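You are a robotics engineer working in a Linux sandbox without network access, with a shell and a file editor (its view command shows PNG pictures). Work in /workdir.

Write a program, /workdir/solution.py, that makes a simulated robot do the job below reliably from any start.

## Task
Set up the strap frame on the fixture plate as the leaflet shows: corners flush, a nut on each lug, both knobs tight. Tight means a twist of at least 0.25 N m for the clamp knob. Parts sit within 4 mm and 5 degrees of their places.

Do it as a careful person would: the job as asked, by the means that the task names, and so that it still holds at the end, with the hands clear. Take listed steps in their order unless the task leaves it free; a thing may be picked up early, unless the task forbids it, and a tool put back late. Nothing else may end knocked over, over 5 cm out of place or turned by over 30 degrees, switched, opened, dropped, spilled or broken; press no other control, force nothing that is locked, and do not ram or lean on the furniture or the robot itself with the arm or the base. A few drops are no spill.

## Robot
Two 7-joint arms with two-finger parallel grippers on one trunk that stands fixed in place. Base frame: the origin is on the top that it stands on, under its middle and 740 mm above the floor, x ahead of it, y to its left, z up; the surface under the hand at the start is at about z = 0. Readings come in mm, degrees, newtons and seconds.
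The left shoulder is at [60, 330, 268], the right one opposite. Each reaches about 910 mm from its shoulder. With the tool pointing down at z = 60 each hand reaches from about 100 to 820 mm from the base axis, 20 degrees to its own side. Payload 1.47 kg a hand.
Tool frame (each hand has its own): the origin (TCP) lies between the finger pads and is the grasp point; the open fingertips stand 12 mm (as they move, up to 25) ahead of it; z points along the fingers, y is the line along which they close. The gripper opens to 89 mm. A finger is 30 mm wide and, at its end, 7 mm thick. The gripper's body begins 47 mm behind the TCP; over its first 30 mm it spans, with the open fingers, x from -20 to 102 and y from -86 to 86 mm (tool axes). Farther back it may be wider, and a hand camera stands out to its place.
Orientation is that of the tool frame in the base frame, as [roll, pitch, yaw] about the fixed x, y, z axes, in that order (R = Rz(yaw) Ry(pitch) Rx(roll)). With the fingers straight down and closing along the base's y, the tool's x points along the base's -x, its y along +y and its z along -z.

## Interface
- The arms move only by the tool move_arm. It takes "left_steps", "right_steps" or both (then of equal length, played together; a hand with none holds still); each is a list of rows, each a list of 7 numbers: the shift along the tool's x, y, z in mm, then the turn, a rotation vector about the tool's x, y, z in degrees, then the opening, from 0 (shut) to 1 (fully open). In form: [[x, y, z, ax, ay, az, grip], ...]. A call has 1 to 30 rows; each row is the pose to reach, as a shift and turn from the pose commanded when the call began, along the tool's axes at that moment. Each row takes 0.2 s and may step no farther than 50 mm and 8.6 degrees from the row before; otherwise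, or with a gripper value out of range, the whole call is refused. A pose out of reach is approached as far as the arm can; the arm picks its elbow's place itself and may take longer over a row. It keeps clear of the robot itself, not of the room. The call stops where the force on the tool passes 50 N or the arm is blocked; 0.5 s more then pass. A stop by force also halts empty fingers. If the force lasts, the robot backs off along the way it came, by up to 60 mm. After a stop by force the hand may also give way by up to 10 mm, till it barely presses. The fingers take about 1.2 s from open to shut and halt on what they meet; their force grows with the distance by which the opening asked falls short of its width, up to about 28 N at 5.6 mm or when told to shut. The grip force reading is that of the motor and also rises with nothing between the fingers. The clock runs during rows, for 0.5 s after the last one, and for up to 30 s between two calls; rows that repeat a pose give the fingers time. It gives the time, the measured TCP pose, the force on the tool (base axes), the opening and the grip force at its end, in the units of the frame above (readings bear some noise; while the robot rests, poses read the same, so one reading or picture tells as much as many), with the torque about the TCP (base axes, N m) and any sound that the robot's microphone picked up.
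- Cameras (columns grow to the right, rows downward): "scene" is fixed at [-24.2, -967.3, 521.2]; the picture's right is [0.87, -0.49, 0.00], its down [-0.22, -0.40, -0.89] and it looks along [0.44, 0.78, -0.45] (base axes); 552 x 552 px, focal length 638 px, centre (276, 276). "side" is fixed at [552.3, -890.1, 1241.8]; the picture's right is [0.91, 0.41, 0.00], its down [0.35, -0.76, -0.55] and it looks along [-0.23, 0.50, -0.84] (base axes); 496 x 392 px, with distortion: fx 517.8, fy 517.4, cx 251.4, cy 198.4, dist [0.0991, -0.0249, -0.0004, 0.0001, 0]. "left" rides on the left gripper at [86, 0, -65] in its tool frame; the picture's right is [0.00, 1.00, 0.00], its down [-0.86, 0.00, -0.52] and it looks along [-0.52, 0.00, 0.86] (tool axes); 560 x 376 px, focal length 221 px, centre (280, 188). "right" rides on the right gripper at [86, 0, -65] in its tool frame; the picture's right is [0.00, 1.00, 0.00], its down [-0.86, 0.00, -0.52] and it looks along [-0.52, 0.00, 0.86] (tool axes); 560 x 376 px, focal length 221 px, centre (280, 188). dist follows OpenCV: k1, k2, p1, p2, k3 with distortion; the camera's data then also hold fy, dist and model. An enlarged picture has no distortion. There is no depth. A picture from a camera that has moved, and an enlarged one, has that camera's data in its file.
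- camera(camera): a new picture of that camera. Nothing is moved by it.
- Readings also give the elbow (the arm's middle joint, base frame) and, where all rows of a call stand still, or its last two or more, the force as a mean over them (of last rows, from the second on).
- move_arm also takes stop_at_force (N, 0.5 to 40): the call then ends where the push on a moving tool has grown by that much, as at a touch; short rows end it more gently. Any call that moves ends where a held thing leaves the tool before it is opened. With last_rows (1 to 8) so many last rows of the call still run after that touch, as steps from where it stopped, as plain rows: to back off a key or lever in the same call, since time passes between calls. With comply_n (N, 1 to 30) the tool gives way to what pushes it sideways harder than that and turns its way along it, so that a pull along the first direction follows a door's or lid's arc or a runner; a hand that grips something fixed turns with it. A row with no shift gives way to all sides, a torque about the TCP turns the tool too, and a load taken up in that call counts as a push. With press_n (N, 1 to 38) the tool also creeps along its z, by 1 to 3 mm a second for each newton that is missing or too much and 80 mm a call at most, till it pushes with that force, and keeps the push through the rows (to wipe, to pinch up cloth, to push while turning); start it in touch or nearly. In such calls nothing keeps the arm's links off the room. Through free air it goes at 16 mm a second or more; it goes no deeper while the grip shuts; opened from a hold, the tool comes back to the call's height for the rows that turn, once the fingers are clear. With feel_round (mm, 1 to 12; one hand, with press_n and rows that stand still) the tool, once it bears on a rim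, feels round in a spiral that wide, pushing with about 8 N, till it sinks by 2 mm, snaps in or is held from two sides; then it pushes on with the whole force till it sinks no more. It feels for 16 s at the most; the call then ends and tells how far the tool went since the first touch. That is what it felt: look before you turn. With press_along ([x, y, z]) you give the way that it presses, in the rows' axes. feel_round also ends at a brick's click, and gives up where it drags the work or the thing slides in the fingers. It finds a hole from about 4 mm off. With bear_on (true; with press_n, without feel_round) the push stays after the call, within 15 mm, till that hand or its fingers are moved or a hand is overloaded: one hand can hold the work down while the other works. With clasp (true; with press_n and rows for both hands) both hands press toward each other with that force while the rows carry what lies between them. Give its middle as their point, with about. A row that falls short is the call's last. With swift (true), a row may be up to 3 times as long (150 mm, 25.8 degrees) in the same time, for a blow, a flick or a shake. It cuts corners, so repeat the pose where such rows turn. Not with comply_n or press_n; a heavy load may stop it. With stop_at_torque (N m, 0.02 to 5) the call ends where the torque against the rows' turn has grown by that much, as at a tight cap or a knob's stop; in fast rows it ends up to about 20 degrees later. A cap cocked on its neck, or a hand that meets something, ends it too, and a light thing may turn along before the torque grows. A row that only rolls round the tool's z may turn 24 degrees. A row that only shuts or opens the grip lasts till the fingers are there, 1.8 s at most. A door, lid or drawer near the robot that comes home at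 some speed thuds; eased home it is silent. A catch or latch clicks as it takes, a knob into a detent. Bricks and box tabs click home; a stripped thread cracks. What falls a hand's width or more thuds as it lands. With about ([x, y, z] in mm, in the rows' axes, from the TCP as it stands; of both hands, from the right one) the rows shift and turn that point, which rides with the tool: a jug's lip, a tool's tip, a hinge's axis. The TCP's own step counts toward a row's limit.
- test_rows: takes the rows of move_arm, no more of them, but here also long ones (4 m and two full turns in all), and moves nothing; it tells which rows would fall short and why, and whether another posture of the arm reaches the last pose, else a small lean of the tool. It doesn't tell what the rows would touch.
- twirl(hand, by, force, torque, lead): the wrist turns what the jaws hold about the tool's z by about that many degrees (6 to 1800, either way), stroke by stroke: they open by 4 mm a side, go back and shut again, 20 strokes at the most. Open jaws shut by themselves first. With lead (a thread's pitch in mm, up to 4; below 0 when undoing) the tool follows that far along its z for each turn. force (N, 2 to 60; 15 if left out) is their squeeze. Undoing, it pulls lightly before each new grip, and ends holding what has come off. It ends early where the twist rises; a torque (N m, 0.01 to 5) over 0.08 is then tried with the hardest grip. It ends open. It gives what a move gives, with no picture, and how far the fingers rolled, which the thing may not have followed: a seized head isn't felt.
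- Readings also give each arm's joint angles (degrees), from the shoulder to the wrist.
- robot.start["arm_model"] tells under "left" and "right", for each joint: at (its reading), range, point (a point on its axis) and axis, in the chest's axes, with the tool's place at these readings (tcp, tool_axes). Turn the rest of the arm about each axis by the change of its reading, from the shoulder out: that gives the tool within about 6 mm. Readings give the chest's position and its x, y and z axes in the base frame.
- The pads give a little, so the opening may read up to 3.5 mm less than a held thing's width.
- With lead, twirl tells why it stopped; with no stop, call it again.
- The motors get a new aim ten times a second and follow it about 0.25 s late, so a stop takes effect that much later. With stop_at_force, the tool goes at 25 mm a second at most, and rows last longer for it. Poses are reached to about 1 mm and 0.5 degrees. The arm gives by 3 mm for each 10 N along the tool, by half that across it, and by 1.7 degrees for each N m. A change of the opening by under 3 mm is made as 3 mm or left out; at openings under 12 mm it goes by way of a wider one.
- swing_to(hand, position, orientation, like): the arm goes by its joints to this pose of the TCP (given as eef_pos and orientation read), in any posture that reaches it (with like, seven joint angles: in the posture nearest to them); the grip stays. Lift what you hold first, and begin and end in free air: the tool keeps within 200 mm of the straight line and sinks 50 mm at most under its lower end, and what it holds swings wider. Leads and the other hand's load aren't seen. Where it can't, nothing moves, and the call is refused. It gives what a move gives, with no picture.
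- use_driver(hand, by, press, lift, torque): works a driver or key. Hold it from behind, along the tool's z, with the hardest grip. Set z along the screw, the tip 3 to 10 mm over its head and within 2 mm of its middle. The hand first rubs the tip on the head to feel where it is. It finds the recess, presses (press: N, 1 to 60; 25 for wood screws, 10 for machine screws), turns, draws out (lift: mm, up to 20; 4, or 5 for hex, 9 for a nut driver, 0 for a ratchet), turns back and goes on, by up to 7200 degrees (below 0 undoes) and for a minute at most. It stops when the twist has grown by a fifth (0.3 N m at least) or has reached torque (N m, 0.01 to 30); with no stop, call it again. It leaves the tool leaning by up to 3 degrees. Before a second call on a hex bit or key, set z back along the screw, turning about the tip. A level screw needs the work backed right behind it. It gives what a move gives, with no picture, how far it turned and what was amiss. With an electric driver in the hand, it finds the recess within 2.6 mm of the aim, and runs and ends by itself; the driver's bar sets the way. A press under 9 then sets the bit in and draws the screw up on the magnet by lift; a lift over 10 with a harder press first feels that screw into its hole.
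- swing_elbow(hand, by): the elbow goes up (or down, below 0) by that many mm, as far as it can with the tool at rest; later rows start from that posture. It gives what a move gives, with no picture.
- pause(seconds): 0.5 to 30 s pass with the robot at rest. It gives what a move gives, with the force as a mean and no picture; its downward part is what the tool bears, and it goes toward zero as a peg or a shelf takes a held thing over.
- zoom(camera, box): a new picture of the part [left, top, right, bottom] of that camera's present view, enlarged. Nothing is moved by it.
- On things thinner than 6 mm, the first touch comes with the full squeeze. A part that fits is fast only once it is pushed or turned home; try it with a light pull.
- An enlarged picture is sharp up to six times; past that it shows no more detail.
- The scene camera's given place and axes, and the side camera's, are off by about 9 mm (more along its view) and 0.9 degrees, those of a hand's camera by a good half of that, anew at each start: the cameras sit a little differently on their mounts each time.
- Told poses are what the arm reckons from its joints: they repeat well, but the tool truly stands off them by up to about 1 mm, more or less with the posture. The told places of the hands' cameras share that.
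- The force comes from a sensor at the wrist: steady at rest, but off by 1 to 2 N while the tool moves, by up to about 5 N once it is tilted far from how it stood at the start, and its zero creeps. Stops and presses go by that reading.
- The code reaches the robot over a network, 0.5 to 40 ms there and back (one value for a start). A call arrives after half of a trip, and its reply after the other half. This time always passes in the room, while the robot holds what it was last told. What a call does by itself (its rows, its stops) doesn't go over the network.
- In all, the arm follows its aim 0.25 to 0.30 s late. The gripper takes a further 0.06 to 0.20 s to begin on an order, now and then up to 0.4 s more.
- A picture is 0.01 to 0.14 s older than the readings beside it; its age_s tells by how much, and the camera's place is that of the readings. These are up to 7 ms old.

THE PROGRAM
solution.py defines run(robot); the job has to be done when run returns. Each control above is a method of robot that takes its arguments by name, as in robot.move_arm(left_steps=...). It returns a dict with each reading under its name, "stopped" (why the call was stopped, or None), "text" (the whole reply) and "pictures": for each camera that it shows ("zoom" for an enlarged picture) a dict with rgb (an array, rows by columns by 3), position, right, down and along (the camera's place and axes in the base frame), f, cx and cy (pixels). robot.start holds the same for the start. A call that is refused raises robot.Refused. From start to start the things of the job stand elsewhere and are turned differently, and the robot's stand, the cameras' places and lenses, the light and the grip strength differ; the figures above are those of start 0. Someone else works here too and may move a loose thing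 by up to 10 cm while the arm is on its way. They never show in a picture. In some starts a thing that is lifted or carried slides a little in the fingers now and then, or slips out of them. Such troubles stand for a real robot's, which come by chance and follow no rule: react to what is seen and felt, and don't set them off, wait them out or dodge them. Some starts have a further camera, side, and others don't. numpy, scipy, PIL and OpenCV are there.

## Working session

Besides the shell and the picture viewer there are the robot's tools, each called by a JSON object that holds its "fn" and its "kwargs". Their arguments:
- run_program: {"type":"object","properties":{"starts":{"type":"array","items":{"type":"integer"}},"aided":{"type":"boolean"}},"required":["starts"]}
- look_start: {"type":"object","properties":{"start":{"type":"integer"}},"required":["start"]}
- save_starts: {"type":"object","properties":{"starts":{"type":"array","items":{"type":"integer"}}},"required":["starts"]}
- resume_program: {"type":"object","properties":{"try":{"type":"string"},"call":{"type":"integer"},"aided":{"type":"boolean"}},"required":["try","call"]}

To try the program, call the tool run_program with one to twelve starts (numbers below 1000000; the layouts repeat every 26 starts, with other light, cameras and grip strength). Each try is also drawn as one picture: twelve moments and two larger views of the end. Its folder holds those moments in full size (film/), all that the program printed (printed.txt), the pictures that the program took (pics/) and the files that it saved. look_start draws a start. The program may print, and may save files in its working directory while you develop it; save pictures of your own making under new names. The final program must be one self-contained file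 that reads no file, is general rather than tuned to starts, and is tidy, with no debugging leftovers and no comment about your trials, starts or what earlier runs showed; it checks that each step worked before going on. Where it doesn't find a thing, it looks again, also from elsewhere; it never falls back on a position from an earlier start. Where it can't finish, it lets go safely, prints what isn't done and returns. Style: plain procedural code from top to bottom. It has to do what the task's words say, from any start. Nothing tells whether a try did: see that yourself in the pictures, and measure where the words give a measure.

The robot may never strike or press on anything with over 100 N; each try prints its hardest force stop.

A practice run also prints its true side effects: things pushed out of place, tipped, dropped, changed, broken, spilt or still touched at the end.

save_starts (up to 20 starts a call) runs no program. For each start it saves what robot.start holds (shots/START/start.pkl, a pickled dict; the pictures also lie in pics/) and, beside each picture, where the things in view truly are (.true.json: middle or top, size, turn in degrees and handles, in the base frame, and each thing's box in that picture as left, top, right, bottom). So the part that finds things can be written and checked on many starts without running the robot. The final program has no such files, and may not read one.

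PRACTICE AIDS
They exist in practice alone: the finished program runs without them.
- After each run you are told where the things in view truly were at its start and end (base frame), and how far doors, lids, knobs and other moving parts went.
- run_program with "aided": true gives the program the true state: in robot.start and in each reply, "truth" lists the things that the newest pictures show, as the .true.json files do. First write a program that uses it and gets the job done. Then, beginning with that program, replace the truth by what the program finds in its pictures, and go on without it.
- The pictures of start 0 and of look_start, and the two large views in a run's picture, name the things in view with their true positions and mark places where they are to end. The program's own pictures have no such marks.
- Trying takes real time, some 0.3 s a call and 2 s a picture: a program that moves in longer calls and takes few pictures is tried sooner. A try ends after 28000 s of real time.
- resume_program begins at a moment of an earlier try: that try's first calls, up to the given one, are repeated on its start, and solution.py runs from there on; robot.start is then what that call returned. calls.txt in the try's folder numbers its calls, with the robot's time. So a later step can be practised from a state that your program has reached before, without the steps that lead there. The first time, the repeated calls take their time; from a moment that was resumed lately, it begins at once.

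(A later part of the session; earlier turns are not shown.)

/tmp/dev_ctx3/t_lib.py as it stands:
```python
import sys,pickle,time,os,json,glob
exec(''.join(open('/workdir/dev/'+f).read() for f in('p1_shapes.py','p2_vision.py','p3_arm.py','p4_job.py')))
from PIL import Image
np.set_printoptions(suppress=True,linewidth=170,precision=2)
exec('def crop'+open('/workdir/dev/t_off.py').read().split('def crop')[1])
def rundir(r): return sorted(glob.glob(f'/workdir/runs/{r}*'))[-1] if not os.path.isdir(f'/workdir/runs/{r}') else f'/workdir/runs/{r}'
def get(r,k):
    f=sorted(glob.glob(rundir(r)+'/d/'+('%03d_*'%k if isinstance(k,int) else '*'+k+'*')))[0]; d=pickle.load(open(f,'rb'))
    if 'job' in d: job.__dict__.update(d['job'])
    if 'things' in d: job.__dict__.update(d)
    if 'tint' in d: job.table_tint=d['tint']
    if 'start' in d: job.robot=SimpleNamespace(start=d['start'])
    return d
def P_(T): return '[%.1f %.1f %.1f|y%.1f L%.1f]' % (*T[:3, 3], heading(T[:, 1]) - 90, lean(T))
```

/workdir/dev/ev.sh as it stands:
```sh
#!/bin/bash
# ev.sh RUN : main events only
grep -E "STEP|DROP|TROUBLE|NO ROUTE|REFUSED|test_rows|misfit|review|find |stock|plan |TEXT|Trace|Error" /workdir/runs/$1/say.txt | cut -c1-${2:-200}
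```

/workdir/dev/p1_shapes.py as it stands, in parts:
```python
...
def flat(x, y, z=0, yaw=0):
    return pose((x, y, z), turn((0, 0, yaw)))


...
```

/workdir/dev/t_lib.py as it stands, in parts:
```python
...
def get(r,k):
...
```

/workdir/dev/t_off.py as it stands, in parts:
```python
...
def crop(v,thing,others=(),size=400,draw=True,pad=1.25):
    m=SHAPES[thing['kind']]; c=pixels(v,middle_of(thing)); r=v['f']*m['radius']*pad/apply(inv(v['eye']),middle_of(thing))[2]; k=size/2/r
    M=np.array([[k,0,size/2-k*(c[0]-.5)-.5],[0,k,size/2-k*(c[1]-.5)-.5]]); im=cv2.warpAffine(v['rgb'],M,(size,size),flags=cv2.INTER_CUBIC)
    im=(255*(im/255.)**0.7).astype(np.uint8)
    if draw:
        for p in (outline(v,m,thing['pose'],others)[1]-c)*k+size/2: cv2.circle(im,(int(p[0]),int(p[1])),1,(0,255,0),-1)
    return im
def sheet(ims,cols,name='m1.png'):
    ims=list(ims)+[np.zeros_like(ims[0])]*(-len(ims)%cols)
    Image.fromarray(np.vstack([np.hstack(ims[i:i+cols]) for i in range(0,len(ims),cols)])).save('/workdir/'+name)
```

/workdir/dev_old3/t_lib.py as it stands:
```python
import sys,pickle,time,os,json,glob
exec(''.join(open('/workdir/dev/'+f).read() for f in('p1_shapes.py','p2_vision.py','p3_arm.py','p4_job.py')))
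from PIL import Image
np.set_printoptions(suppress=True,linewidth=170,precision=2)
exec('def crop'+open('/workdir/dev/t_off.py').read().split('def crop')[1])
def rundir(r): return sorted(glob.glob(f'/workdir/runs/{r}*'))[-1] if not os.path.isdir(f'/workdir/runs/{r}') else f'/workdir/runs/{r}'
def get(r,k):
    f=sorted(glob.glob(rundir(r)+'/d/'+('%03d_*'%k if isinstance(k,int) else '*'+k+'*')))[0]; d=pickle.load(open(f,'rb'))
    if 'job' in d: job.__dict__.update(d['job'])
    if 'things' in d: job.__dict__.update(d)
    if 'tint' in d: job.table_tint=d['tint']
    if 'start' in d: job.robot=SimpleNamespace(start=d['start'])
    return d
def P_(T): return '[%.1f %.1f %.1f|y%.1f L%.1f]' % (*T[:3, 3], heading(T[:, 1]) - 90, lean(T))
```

```bash
cd /workdir; dev/ev.sh 019_start11 190 | head -70; grep -n -i "force" runs/019_start11/say.txt | grep -v stop_at_force | head
```

```text
 105   271 stock 3 rack 0.87 [290.9 -218.6 0.0|y0.2 L0.0]; rail 0.49 [410.6 -236.4 0.0|y0.0 L0.0]; bar 0.61 [475.7 304.9 0.0|y-135.5 L0.0]; bar 0.60 [595.4 409.9 0.0|y-255.3 L0.0]; knob 0.68
 105   271 STEP 0 stop pin [75. 75.] 4
 105   274 plan stop pin [216.9 -368.5 0.0|y-1.9 L0.0] 3s right cost 3.7 w25 pick [221.1 -369.8 41.5|y-196.9 L18.0] -> [405.7 156.3 5.9|y-119.9 L0.0] tool [407.9 160.1 47.4|y-119.9 L18.0] op
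 116   299 DROPS [0, 2, 3, 4, 10, 15, 18]
 116   299    NO ROUTE right [426.8 220.9 155.0|y-155.6 L18.0]
 131   315 misfit stop pin 0.91 [-0.   0.  -0.1] 0.0
 131   315 STEP 1 stop pin [ 75. -75.] 15
 131   315 plan stop pin [437.7 -424.3 0.0|y-6.5 L0.0] 0s right cost 0.4 w25 pick [437.7 -424.3 42.2|y-201.5 L0.0] -> [406.1 6.3 5.9|y-134.9 L0.0] tool [406.1 6.3 48.1|y-134.9 L0.0] open 39/
 159   340 misfit stop pin 0.73 [-0.   0.3  0.1] 0.0
 159   340 STEP 2 stop pin [-75.  75.] 26
 159   340 plan stop pin [584.6 -184.3 0.0|y1.5 L0.0] 0s right cost 0.8 w25 pick [584.6 -184.3 42.2|y-163.5 L0.0] -> [255.7 155.9 5.9|y-104.9 L0.0] tool [255.7 155.9 48.1|y-104.9 L0.0] open 
 174   352 DROP stop pin [389.5 -46.1 155.0|y-134.7 L0.0]
 176   353 TROUBLE the stop pin has slipped out of the fingers
 205   372 find stop pin 4 ['0.72 [389.3 -45.8 17.9|y-3.7 L0.0]'] 30
 205   372 STEP 2 stop pin [-75.  75.] 32
 234   393 find stop pin 4 ['0.75 [389.4 -45.8 17.9|y5.7 L0.0]'] 33
 234   393 plan stop pin [389.4 -45.8 17.9|y-1.3 L0.0] 0s right cost 0.5 w25 pick [389.4 -45.8 60.1|y-136.3 L0.0] -> [255.7 155.9 5.9|y-104.9 L0.0] tool [255.7 155.9 48.1|y-104.9 L0.0] open 
 258   415 misfit stop pin 0.79 [-0.1  0.4  1. ] 0.0
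 258   415 STEP 3 stop pin [-75. -75.] 44
 258   419 plan stop pin [38.9 -110.6 -0.0|y3.3 L0.0] 4s left cost 3.5 w25 pick [44.1 -113.2 48.0|y-206.7 L24.0] -> [256.1 5.9 5.9|y-239.9 L0.0] tool [259.0 0.9 53.9|y-239.9 L24.0] open 39/3
 282   443 DROP stop pin [257.4 159.1 155.0|y88.2 L24.0]
 284   446 TROUBLE the stop pin has slipped out of the fingers
 313   482 find stop pin 4 ['0.61 [333.9 217.0 29.4|y-155.1 L89.4]'] 48
 313   483 STEP 3 stop pin [-75. -75.] 50
 342   534 find stop pin 4 ['0.57 [334.2 218.0 29.4|y-155.4 L88.4]'] 51
 342   544 plan stop pin [334.2 217.9 29.4|y-155.5 L89.4] 10s right cost 8.4 w25 pick [293.0 199.0 48.3|y24.7 L29.4] -> [256.1 5.9 5.9|y-269.9 L0.0] tool [256.0 24.3 51.5|y-269.9 L60.0] open
 360   586 TROUBLE the fingers met something on their way down to the stop pin
 399   625 find stop pin 4 ['0.67 [426.7 295.9 12.5|y-115.1 L90.0]'] 55
 399   625 STEP 3 stop pin [-75. -75.] 56
 428   649 find stop pin 4 ['0.69 [427.6 297.4 12.5|y-115.5 L90.0]'] 57
 428   652 plan stop pin [427.7 297.6 12.5|y-115.4 L90.0] 2s None 58
 428   654 plan stop pin [427.7 297.6 12.5|y-115.4 L90.0] 2s left cost 15.1 w25 pick [407.1 268.1 34.8|y64.6 L28.1] -> [500.0 213.2 0.5|y-90.0 L5.0] tool [500.0 193.3 37.8|y-90.0 L61.0] open
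 447   683 STEP 3 stop pin [-75. -75.] 64
 478   705 find stop pin 4 ['0.78 [500.9 212.5 0.0|y1.3 L0.0]'] 65
 478   706 plan stop pin [500.9 212.5 0.0|y1.3 L0.0] 0s left cost 0.6 w25 pick [500.9 212.5 42.2|y-193.7 L0.0] -> [256.1 5.9 5.9|y-239.9 L0.0] tool [256.1 5.9 48.1|y-239.9 L0.0] open 39/39 h
 499   747    TEXT ["left joints allow a turn about the tool's z of: [170.0, -170.0]", 'the left tool went since the first touch: [0.5, -0.1, -0.1]', 'stops so far: 1, the hardest at 456 N']
 503   751 misfit stop pin 0.71 [ 0.2 -0.2  0.7] 0.0
 503   751 STEP 4 locating pin [ 25. 125.] 76
 503   751 plan locating pin [520.7 -342.9 0.0|y-2.0 L0.0] 0s right cost 1.0 w8 pick [520.7 -342.9 47.0|y-182.0 L0.0] -> [355.5 206.2 3.9|y-119.9 L0.0] tool [355.5 206.2 50.9|y-119.9 L0.0] o
 521   774 TROUBLE the fingers met something on their way down to the locating pin
 551   796 find locating pin 4 ['0.83 [520.5 -342.8 0.0|y0.6 L0.0]'] 80
 551   797 STEP 4 locating pin [ 25. 125.] 81
 551   797 plan locating pin [215.2 -119.0 -0.0|y-1.9 L0.0] 0s left cost 0.9 w8 pick [215.2 -119.0 47.0|y-256.9 L0.0] -> [355.5 206.2 3.9|y-209.9 L0.0] tool [355.5 206.2 50.9|y-209.9 L0.0] o
 571   820 TROUBLE the locating pin has slipped out of the fingers
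 600   841 find locating pin 4 ['0.84 [215.6 -117.9 0.0|y0.8 L0.0]'] 85
 600   841 STEP 4 locating pin [ 25. 125.] 86
 600   841 plan locating pin [215.6 -117.9 0.0|y0.8 L0.0] 0s left cost 0.7 w8 pick [215.6 -117.9 47.0|y-254.2 L0.0] -> [355.5 206.2 3.9|y-209.9 L0.0] tool [355.5 206.2 50.9|y-209.9 L0.0] ope
 613   855 DROP locating pin [316.6 50.8 155.0|y-171.2 L0.0]
 615   857 TROUBLE the locating pin has slipped out of the fingers
 644   878 find locating pin 4 ['0.78 [315.2 50.4 17.9|y2.2 L0.0]'] 90
 644   878 STEP 4 locating pin [ 25. 125.] 92
 673   899 find locating pin 4 ['0.77 [315.4 51.0 17.9|y0.2 L0.0]'] 93
 673   899 plan locating pin [315.4 51.0 17.9|y2.3 L0.0] 0s left cost 0.8 w8 pick [315.4 51.0 64.9|y-222.7 L0.0] -> [355.5 206.2 3.9|y-209.9 L0.0] tool [355.5 206.2 50.9|y-209.9 L0.0] open 2
 696   927    TEXT ["left joints allow a turn about the tool's z of: [170.0, -190.0]", 'the left tool went since the first touch: [-0.2, 1.3, -0.5]', 'stops so far: 1, the hardest at 456 N',
 700   930 misfit locating pin 0.89 [ 0.1 -0.2  0.2] 0.0
 700   930 STEP 5 locating pin [ -25. -125.] 104
 700   930 plan locating pin [520.5 -342.8 0.0|y-0.7 L0.0] 0s right cost 0.5 w8 pick [520.5 -342.8 47.0|y-180.7 L0.0] -> [306.2 -43.9 3.9|y-134.9 L0.0] tool [306.2 -43.9 50.9|y-134.9 L0.0] o
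 716   951 TROUBLE the fingers met something on their way down to the locating pin
 746   972 find locating pin 4 ['0.82 [520.7 -342.7 0.0|y2.0 L0.0]'] 108
 746   972 STEP 5 locating pin [ -25. -125.] 109
 746   972 plan locating pin [520.7 -342.7 0.0|y2.8 L0.0] 0s right cost 0.3 w8 pick [520.7 -342.7 47.0|y-177.2 L0.0] -> [306.2 -43.9 3.9|y-134.9 L0.0] tool [306.2 -43.9 50.9|y-134.9 L0.0] op
 755   984 TROUBLE the fingers met something on their way down to the locating pin
 785  1006 find locating pin 4 ['0.82 [520.6 -342.7 -0.0|y0.2 L0.0]'] 113
 785  1006 STEP 5 locating pin [ -25. -125.] 114
 785  1006 plan locating pin [520.6 -342.7 0.0|y5.7 L0.0] 0s right cost 0.3 w8 pick [520.6 -342.7 47.0|y-174.3 L0.0] -> [306.2 -43.9 3.9|y-134.9 L0.0] tool [306.2 -43.9 50.9|y-134.9 L0.0] op
 794  1018 TROUBLE the fingers met something on their way down to the locating pin
 824  1040 find locating pin 4 ['0.80 [520.5 -342.6 0.0|y1.5 L0.0]'] 118
 824  1041 STEP 5 locating pin [ -25. -125.] 119
 824  1041 plan locating pin [520.5 -342.5 0.0|y5.7 L0.0] 0s right cost 0.3 w8 pick [520.5 -342.5 47.0|y-174.3 L0.0] -> [306.2 -43.9 3.9|y-134.9 L0.0] tool [306.2 -43.9 50.9|y-134.9 L0.0] op
 833  1053 TROUBLE the fingers met something on their way down to the locating pin
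```

View /workdir/runs/019_start11/film.png

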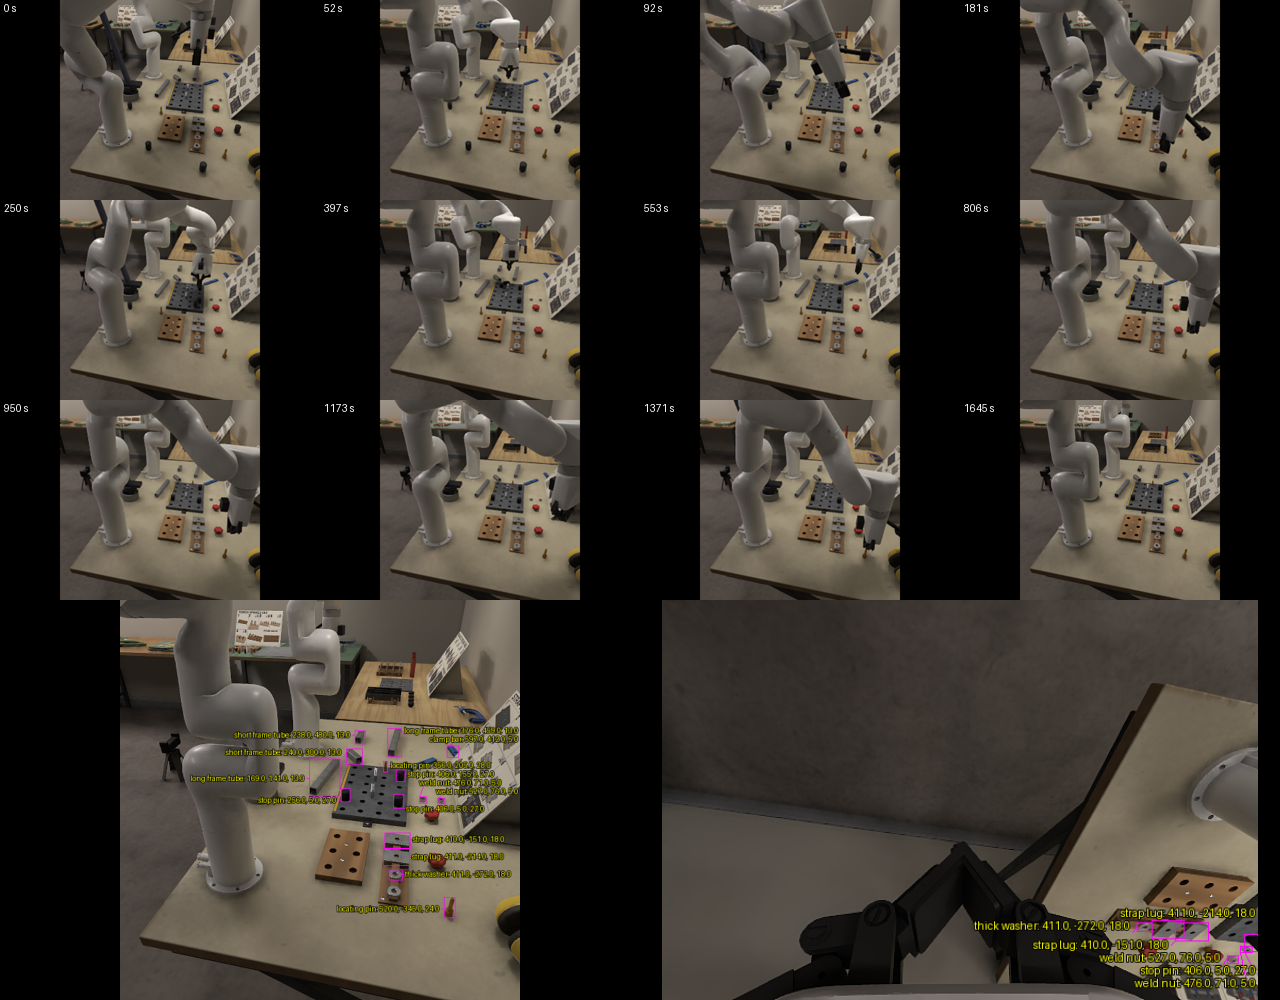

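```bash
cd /workdir; awk '$1>=282 && $1<=284 || $1>=342 && $1<=366' runs/019_start11/say.txt | cut -c1-230; echo ......; awk '$1>=503 && $1<=523 || $1>=746 && $1<=756' runs/019_start11/say.txt | cut -c1-210
```

```text
 282   443          err [-0.2 -0.2  0.3] 0.3
 282   443 DROP stop pin [257.4 159.1 155.0|y88.2 L24.0]
 283   445       move_ l [257.2 158.9 155.3] F [-0.9  0.3  0.1] w 37.2 0.0 t332   
 284   446       move_ l [257.2 159.  155.2] F [-0.5  0.4  0.1] w 0.0 19.7 t333   
 284   446          err [-0.2 -0.1  0.2] 0.3
 284   446 TROUBLE the stop pin has slipped out of the fingers
 342   534 find stop pin 4 ['0.57 [334.2 218.0 29.4|y-155.4 L88.4]'] 51
 342   544 plan stop pin [334.2 217.9 29.4|y-155.5 L89.4] 10s right cost 8.4 w25 pick [293.0 199.0 48.3|y24.7 L29.4] -> [256.1 5.9 5.9|y-269.9 L0.0] tool [256.0 24.3 51.5|y-269.9 L60.0] open 39/39 hover 0.0 
 343   560       move_ l [324.7 201.5 149.1] F [-0.3  0.5  0.3] w 0.0 19.3 t397   
 343   560          err [ 0.2 -0.4  0.3] 0.3
 344   562       swing l [374.2 525.1 207.4] F [-0.3  0.3  0.3] w 0.0 19.6 t399   
 345   563          err [0.  0.1 0.1] 0.3
 346   566       swing l [ 60.7 769.8 259.9] F [-0.2  0.4  0.3] w 0.0 19.3 t403   
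 347   567          err [ 0.8 -0.1  0. ] 0.2
 348   570       swing r [ 428.9 -644.2  223.1] F [-0.8  0.2  0.1] w 0.0 20.6 t407   [-21.   0.  21.  -0.   0.   0.  -0.]
 349   571          err [-0.3 -1.  -0.3] 0.2
 350   574       swing r [ 572.5 -214.7  189.4] F [0.4 0.8 0. ] w 0.0 20.5 t411   
 351   575          err [-0.3  0.3  0. ] 0.2
 352   578       swing r [264.2 187.  149.5] F [ 1.3 -0.1 -0.6] w 0.0 20.4 t414   
 353   579          err [-0.3 -0.2 -0.3] 0.2
 355   580       move_ r [265.6 186.3 149.7] F [ 1.   0.2 -0.5] w 45.0 0.1 t416   
 355   580          err [-0.2 -0.2 -0.3] 0.2
 356   581    fit 52 sight stop pin share 0.67 d [-0.3  1.1  0. ] [-0.  -0.   0.2]
 356   581    fit 53 sight stop pin share 0.67 d [-0.  0.  0.] [ 0. -0.  0.]
 357   582       move_ r [292.2 200.4  73. ] F [ 0.8  0.1 -0.6] w 45.0 0.1 t417   
 357   582          err [-0.5  0.4 -0.3] 0.1
 358   582    fit 54 sight stop pin share 0.63 d [-0.7 -0.2  0. ] [ 0.  -0.  -0.1]
 359   583       move_ r [292.3 200.4  73.1] F [ 0.6  0.1 -0.5] w 38.8 0.0 t418   
 359   583          err [-0.4  0.4 -0.2] 0.1
 360   586       move_ r [311.1 234.3  85.8] F [ 2.1  1.  -0.6] w 30.1 0.1 t420 {'stop_at_force': 4} stopped in row 9 (right hand): the force on the tool passed its limit at 456 N (the readings are from after the stop); the comman
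 360   586 TROUBLE the fingers met something on their way down to the stop pin
 361   587       move_ r [292.1 221.6 151. ] F [ 1.  -0.2 -0.6] w 31.6 0.0 t422   
 361   587          err [16.5 29.5  1. ] 5.9
 362   591       move_ r [292.1 221.7 151. ] F [ 0.8 -0.4 -0.7] w 33.2 16.5 t427   
 362   591          err [0.  0.1 0. ] 0.0
 363   594       swing r [ 608.1 -222.5  193.6] F [0.6 0.4 0. ] w 33.5 16.2 t430   
 364   594          err [-0.3  0.5 -0. ] 0.2
 365   596       swing r [ 433.9 -663.5  226.3] F [-0.2  0.5 -0.1] w 34.1 16.0 t433   
 366   597          err [-0.2  0.6  0.3] 0.1
......
 503   751    fit 75 <genexpr> stop pin share 0.71 d [ 0.2 -0.2  0.7] [ 0.  -0.  -0.6]
 503   751 misfit stop pin 0.71 [ 0.2 -0.2  0.7] 0.0
 503   751 STEP 4 locating pin [ 25. 125.] 76
 503   751 plan locating pin [520.7 -342.9 0.0|y-2.0 L0.0] 0s right cost 1.0 w8 pick [520.7 -342.9 47.0|y-182.0 L0.0] -> [355.5 206.2 3.9|y-119.9 L0.0] tool [355.5 206.2 50.9|y-119.9 L0.0] open 22/22 hover 0.0 
 504   752       move_ l [257.    5.9 146.2] F [-0.9  0.8 -0.2] w 0.0 20.1 t585   
 504   752          err [ 0.1  0.  -0.2] 0.0
 505   754       swing l [458.4 264.5 183.4] F [-0.5  0.6  0.1] w 0.0 20.2 t588   
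 506   754          err [-0.4 -1.1  0.4] 0.2
 507   756       swing l [382. 605. 221.] F [-0.6  0.4  0.1] w 0.0 20.5 t590   
 508   756          err [-0.5 -1.3  0.4] 0.2
 509   758       swing l [ 60.4 769.2 259.9] F [-0.5  0.5  0.1] w 0.0 20.5 t594   
 510   759          err [ 0.4 -0.8  0. ] 0.3
 511   760       swing r [ 375.2 -656.6  205.6] F [-0.5  0.1 -0.3] w 37.5 14.8 t597   [-16.  -0.  16.   0.   1.  -0.  -0.]
 512   761          err [-1.2 -1.   0.3] 0.1
 513   763       swing r [ 520.3 -343.7  150.1] F [-0.3  0.3 -0.3] w 37.5 15.0 t601   
 514   763          err [-0.5 -0.9  0.1] 0.2
 516   767       move_ r [ 520.3 -343.8  150.1] F [ 0.   0.2 -0.6] w 38.1 0.0 t608   
 516   767          err [-0.4 -0.9  0.1] 0.2
 517   767    fit 77 sight locating pin share 0.88 d [0.1 0.2 0. ] [0.  0.  0.3]
 517   767    fit 78 sight locating pin share 0.88 d [-0.  0.  0.] [0.  0.  3.9]
 518   768       move_ r [ 521.  -343.1   71.7] F [-0.3  0.3  0. ] w 38.1 0.0 t609   
 518   768          err [ 0.2 -0.4 -0.3] 0.2
 519   768    fit 79 sight locating pin share 0.72 d [ 0.1 -0.4  0. ] [ 0.  0. -0.]
 520   772       move_ r [ 520.9 -343.4   71.8] F [-0.2  0.2 -0.3] w 38.1 14.7 t615   
 520   772          err [ 0.1 -0.3 -0.2] 0.2
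 521   774       move_ r [ 521.6 -343.6   63.8] F [-0.9  0.4 -0.2] w 38.1 14.5 t616 {'stop_at_force': 4} stopped in row 6 (right hand): the force on the tool changed by as much as was asked; the commanded pose 
 521   774 TROUBLE the fingers met something on their way down to the locating pin
 522   775       move_ r [ 521.2 -343.3  150.5] F [-0.5  0.2 -0.2] w 38.1 14.9 t618   
 522   775          err [ 0.4 -0.2  0.5] 0.2
 523   778       move_ r [ 521.1 -343.3  150.2] F [-0.4  0.3 -0.1] w 38.1 14.8 t624   
 523   778          err [ 0.3 -0.2  0.2] 0.2
 746   972 find locating pin 4 ['0.82 [520.7 -342.7 0.0|y2.0 L0.0]'] 108
 746   972 STEP 5 locating pin [ -25. -125.] 109
 746   972 plan locating pin [520.7 -342.7 0.0|y2.8 L0.0] 0s right cost 0.3 w8 pick [520.7 -342.7 47.0|y-177.2 L0.0] -> [306.2 -43.9 3.9|y-134.9 L0.0] tool [306.2 -43.9 50.9|y-134.9 L0.0] open 22/22 hover 0.0 
 747   974       swing r [ 520.5 -342.9  149.9] F [-0.1  0.2 -0.7] w 37.5 15.0 t842   
 748   975          err [-0.2 -0.1  0. ] 0.2
 750   978       move_ r [ 520.4 -342.8  149.9] F [-0.1  0.2 -0.9] w 38.1 0.0 t848   
 750   978          err [-0.3 -0.1 -0.1] 0.2
 751   979    fit 110 sight locating pin share 0.85 d [ 0.2 -0.1  0. ] [0.  0.  0.5]
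 751   979    fit 111 sight locating pin share 0.85 d [-0.  0.  0.] [0. 0. 2.]
 752   979       move_ r [ 521.1 -342.9   72.2] F [-0.1  0.3 -0.3] w 38.1 0.1 t850   
 752   979          err [ 0.2 -0.1  0.2] 0.2
 753   980    fit 112 sight locating pin share 0.72 d [-0.3  0.1  0. ] [0.  0.  1.4]
 754   983       move_ r [ 520.2 -342.5   71.2] F [-0.2  0.3 -0.2] w 38.1 14.8 t855   
 754   983          err [-0.7  0.3 -0.8] 0.2
 755   984       move_ r [ 521.4 -342.6   64. ] F [-0.2  0.3 -0.2] w 38.1 14.4 t857 {'stop_at_force': 4} stopped in row 6 (right hand): the force on the tool changed by as much as was asked; the commanded pose 
 755   984 TROUBLE the fingers met something on their way down to the locating pin
 756   985       move_ r [ 520.5 -342.6  150.3] F [-0.2  0.  -0.5] w 38.1 15.4 t859   
 756   985          err [-0.4  0.2  0.3] 0.2
```

```bash
cd /workdir; cat dev/fits.py; python dev/fits.py 019_start11 52 54 77 79; grep -E "^ *(35[6-9]|36[0-2]) " runs/019_start11/calls.txt | cut -c1-300; ls runs/019_start11/pics | wc -l; ls runs/019_start11/pics | sed -n 1,5p
```

```text
# fits.py RUN k1 k2 ... : draws saved fits
exec(open('/workdir/dev/t_lib.py').read())
ims=[]; ks=sys.argv[2:]; size=300 if len(ks)>8 else 420
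for k in ks:
    r,k=(k.split(':') if ':' in k else (sys.argv[1],k)); d=get(r,int(k)); im=crop(d['views'][0],dict(kind=d['kind'],pose=d['T']),d['others'],size=size,pad=1.5 if SHAPES[d['kind']]['radius']<50 else 1.15)
    cv2.putText(im,'%s %.2f'%(k,d['share']),(4,16),0,.55,(255,255,0),1); ims.append(im)
sheet(ims,5 if len(ks)>8 else 4)
356 415.9 s zoom
357 417.1 s move_arm
358 417.2 s zoom
359 418.2 s move_arm
360 420.4 s move_arm
361 421.8 s move_arm
362 427.3 s move_arm
1486
000_left.json
000_left.png
000_right.json
000_right.png
000_scene.json
```

View /workdir/m1.png

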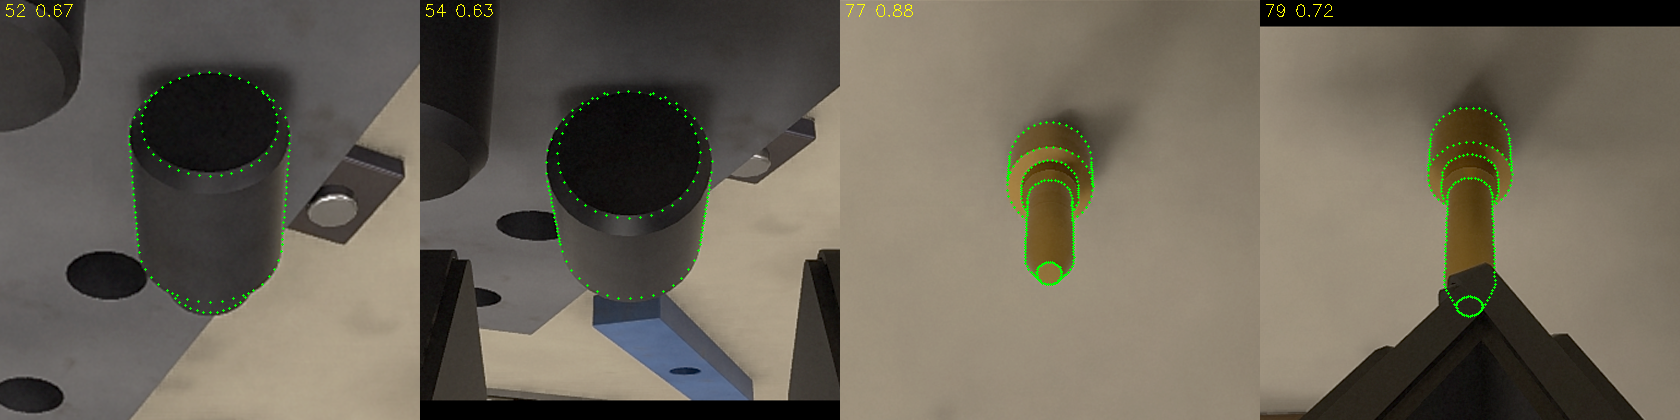

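```bash
cd /workdir; cat dev/t_off.py | sed -n '/def crop/,$p'; cat > /tmp/a.py <<'E'
exec(open('/workdir/dev/t_lib.py').read())
ims=[]
for k in (51,55):
    d=get('019_start11',k)
    th=dict(kind='stop pin',pose=flat(256,156,6))
    for v in d['views']:
        ims.append(crop(v,th,[],size=400,pad=4))
sheet(ims,4)
E
python /tmp/a.py
```

```text
def crop(v,thing,others=(),size=400,draw=True,pad=1.25):
    m=SHAPES[thing['kind']]; c=pixels(v,middle_of(thing)); r=v['f']*m['radius']*pad/apply(inv(v['eye']),middle_of(thing))[2]; k=size/2/r
    M=np.array([[k,0,size/2-k*(c[0]-.5)-.5],[0,k,size/2-k*(c[1]-.5)-.5]]); im=cv2.warpAffine(v['rgb'],M,(size,size),flags=cv2.INTER_CUBIC)
    im=(255*(im/255.)**0.7).astype(np.uint8)
    if draw:
        for p in (outline(v,m,thing['pose'],others)[1]-c)*k+size/2: cv2.circle(im,(int(p[0]),int(p[1])),1,(0,255,0),-1)
    return im
def sheet(ims,cols,name='m1.png'):
    ims=list(ims)+[np.zeros_like(ims[0])]*(-len(ims)%cols)
    Image.fromarray(np.vstack([np.hstack(ims[i:i+cols]) for i in range(0,len(ims),cols)])).save('/workdir/'+name)
```

View /workdir/m1.png

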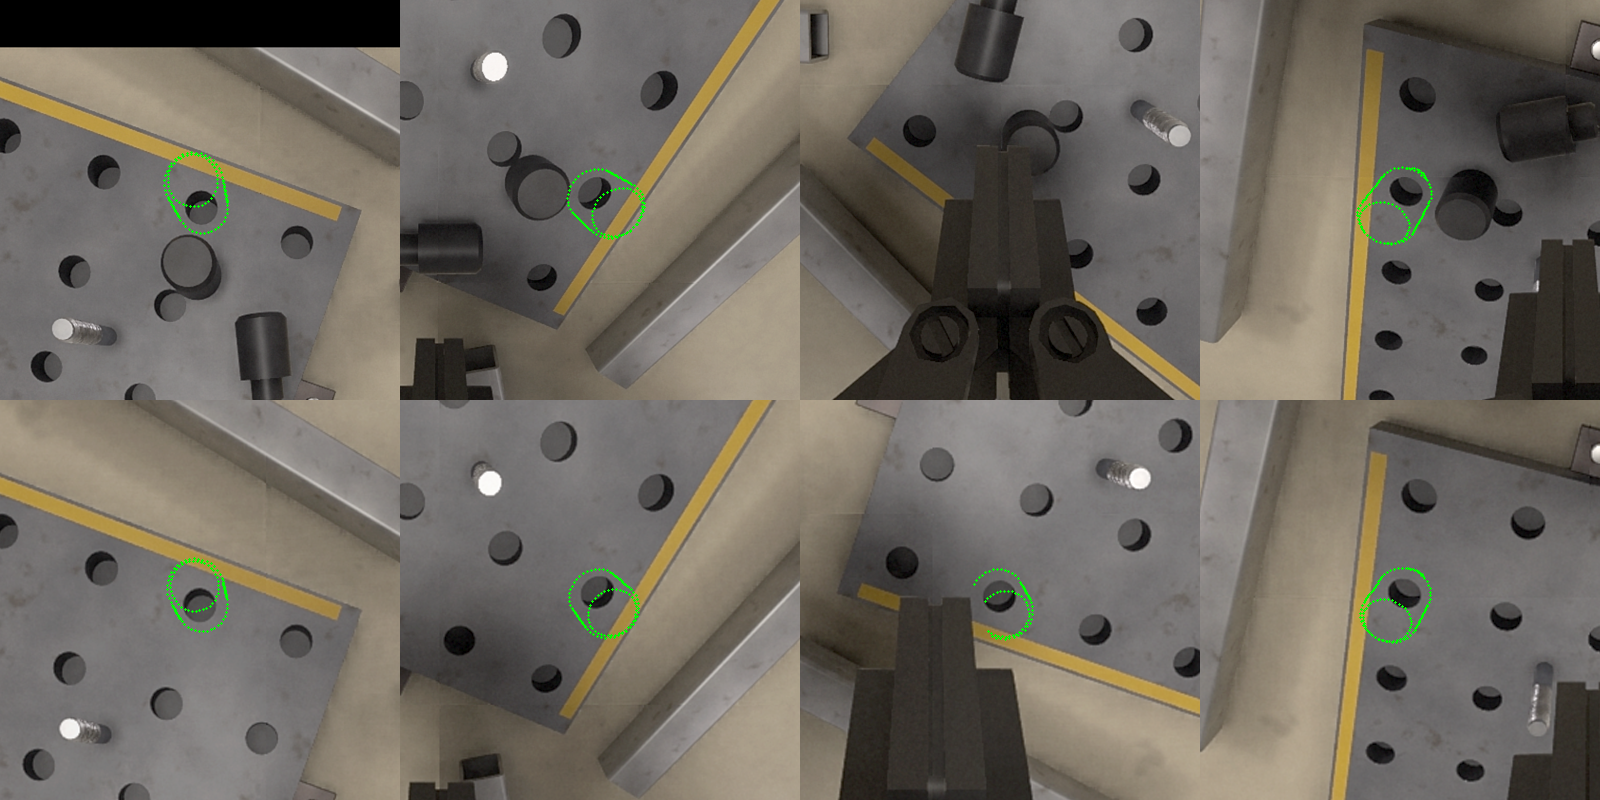

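```bash
cd /workdir; for r in runs/01[3-79]_*; do f=$r/say.txt; [ -f $f ] || continue; python - $f <<'E'
import sys,re
L=open(sys.argv[1]).read().split('\n'); out=[]; drop=False; plan=''
for i,l in enumerate(L):
    if 'STEP' in l: drop=False; step=l[11:40]
    if ' plan ' in l: plan=l[11:70]
    if ' DROP ' in l: drop=True
    if 'slipped' in l and not drop:
        mv=[x for x in L[max(0,i-8):i] if 'move_' in x or 'swing' in x][-2:]
        nx=[x for x in L[i:i+120] if ' find ' in x][:1]
        out.append('  '+plan+'\n'+'\n'.join('      '+m[:150] for m in mv)+'\n      -> '+(nx[0][11:110] if nx else ''))
n=max([int(x) for x in re.findall(r'STEP (\d+)','\n'.join(L))]+[0])
print(sys.argv[1].split('/')[1],'steps',n,'slips',len(out)); print('\n'.join(out)) if out else None
E
done
```

```text
013_start1 steps 0 slips 2
  plan stop pin [413.8 -459.8 0.0|y-5.4 L0.0] -> [205.1 105.9
       183   217       move_ r [ 414.2 -460.2   42.2] F [-0.4  0.1 -0.5] w 24.4 27.7 t238   
       184   218       move_ r [ 413.7 -460.3  148.9] F [-0.1 -0.1 -0.6] w 0.0 18.1 t240  stopped in row 6 (right hand): the held thing left the tool; the c
      -> find stop pin 4 ['0.79 [414.7 -460.3 0.0|y-7.4 L0.0]'] 37
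  plan locating pin [215.9 -435.4 0.0|y-0.2 L0.0] -> [255.2 -
       322   354       swing r [ 319.8 -292.6  157.4] F [ 0.   0.3 -0.4] w 9.6 27.9 t412   
       324   356       swing r [267.5 -85.2 149.9] F [ 0.   0.1 -0.2] w 0.0 20.0 t415  stopped (right hand): the held thing left the tool; the commanded pos
      -> find locating pin 4 ['0.57 [225.6 -73.4 29.2|y-200.0 L80.3]'] 60
013_start2 steps 0 slips 0
014_start2 steps 0 slips 0
015_start0 steps 0 slips 1
  plan stop pin [111.1 -237.5 0.0|y-5.4 L0.0] -> [406.0 -194.
       138  1192       move_ r [ 116.7 -229.8   42.9] F [-0.3 -0.3  0.5] w 24.8 27.8 t234   
       139  1193       move_ r [ 134.9 -203.6  150.6] F [-0.3  0.1  0.5] w 0.0 14.1 t235  stopped in row 6 (right hand): the held thing left the tool; the c
      -> find stop pin 4 ['0.76 [107.9 -199.4 12.5|y-246.8 L90.0]'] 37
015_start10 steps 0 slips 0
015_start11 steps 0 slips 0
015_start12 steps 0 slips 0
015_start3 steps 0 slips 0
015_start4 steps 0 slips 0
015_start5 steps 0 slips 0
015_start6 steps 0 slips 0
015_start7 steps 0 slips 0
015_start8 steps 0 slips 0
015_start9 steps 0 slips 0
016_start2 steps 0 slips 0
017_start10 steps 12 slips 3
  plan stop pin [163.0 -121.3 -0.0|y-5.7 L0.0] 0s left cost 0
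       127   273       move_ l [ 162.6 -121.3  150.6] F [ 0.3 -0.1 -1.4] w 24.8 24.2 t169   
       128   274       swing l [383.2 101.8 154.2] F [ 3.4  3.6 -0.8] w 0.0 18.2 t171  stopped (left hand): the held thing left the tool; the commanded pose
      -> find stop pin 4 ['0.80 [364.5 12.6 12.5|y-104.0 L90.0]'] 8
  plan lug [410.2 -50.6 15.0|y-179.9 L0.0] 0s left cost 1.8 w
       632   748       move_ l [411.8 -52.3  35. ] F [1.  0.  0.1] w 58.0 23.8 t696   
       633   750       move_ l [411.5 -52.6 118. ] F [ 0.6 -0.2 -0.2] w 12.4 1.4 t698  stopped in row 5 (left hand): the held thing left the tool; the comma
      -> find lug 4 ['0.83 [414.0 -52.1 15.0|y0.6 L0.0]'] 147
  plan lug [414.0 -52.1 15.0|y0.6 L0.0] 0s left cost 1.8 w58 
       673   784       move_ l [414.4 -53.1  35.1] F [0.7 0.3 0.3] w 58.0 23.8 t731   
       674   785       move_ l [414.3 -52.4 133.3] F [ 0.7 -0.3 -0.1] w 16.8 1.4 t733  stopped in row 6 (left hand): the held thing left the tool; the comma
      -> find lug 4 ['0.82 [413.8 -51.3 15.0|y0.2 L0.0]'] 152
017_start12 steps 13 slips 0
017_start3 steps 17 slips 1
  plan locating pin [626.5 -435.1 0.0|y0.0 L0.0] 0s right cos
       410   506       move_ r [ 627.  -434.4   46.6] F [ 0.1 -0.1  0.3] w 8.0 27.8 t489   
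       411   508       move_ r [ 626.2 -434.3  113.8] F [0.  0.2 0. ] w 0.0 21.5 t490  stopped in row 5 (right hand): the held thing left the tool; the comm
      -> find locating pin 3 ['0.82 [626.2 -434.7 -0.0|y1.1 L0.0]'] 70
017_start5 steps 19 slips 0
017_start6 steps 19 slips 1
  plan stop pin [517.6 -398.0 12.5|y77.3 L90.0] 5s right cost
       259   390       move_ r [ 532.6 -326.   150.4] F [ 0.1 -0.3 -1.5] w 24.8 27.9 t308   
       260   392       swing r [ 409.5 -139.1  138.1] F [-0.7  0.8 -0.2] w 0.0 22.9 t311  stopped (right hand): the held thing left the tool; the commanded 
      -> find stop pin 4 ['0.83 [526.4 -174.3 12.5|y-181.6 L90.0]'] 47
019_start11 steps 5 slips 1
  plan locating pin [215.2 -119.0 -0.0|y-1.9 L0.0] 0s left co
       570   819       move_ l [ 217.6 -119.1   47.3] F [-0.4  0.5  0.2] w 8.1 24.8 t669   
       571   820       move_ l [ 217.5 -119.   128.4] F [-0.4  0.4  0.1] w 0.0 18.5 t670  stopped in row 4 (left hand): the held thing left the tool; the co
      -> find locating pin 4 ['0.84 [215.6 -117.9 0.0|y0.8 L0.0]'] 85
019_start4 steps 14 slips 2
  plan long tube [272.0 470.5 0.0|y88.3 L0.0] 0s left cost 1.
       387   523       move_ l [271.6 470.3  30.7] F [-0.9 -0.4  1.5] w 24.8 27.8 t487   
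       388   524       move_ l [271.1 470.  120.6] F [-0.6  0.   0.2] w 0.0 20.4 t489  stopped in row 5 (left hand): the held thing left the tool; the comma
      -> find long tube 4 ['0.59 [249.8 470.4 0.0|y-88.3 L0.0]'] 81
  plan long tube [356.9 196.8 18.1|y-87.1 L0.0] 0s left cost 
       695   975       move_ l [355.4 197.3  49. ] F [-1.2 -0.4  0. ] w 24.8 27.9 t855   
       696   977       move_ l [355.6 197.2 150.1] F [-0.5 -0.4  0.3] w 0.0 14.0 t857  stopped in row 6 (left hand): the held thing left the tool; the comma
      -> find long tube 4 ['0.47 [353.9 194.6 19.0|y-87.1 L1.6]'] 113
019_start7 steps 17 slips 0
019_start8 steps 19 slips 0
019_start9 steps 15 slips 0
```

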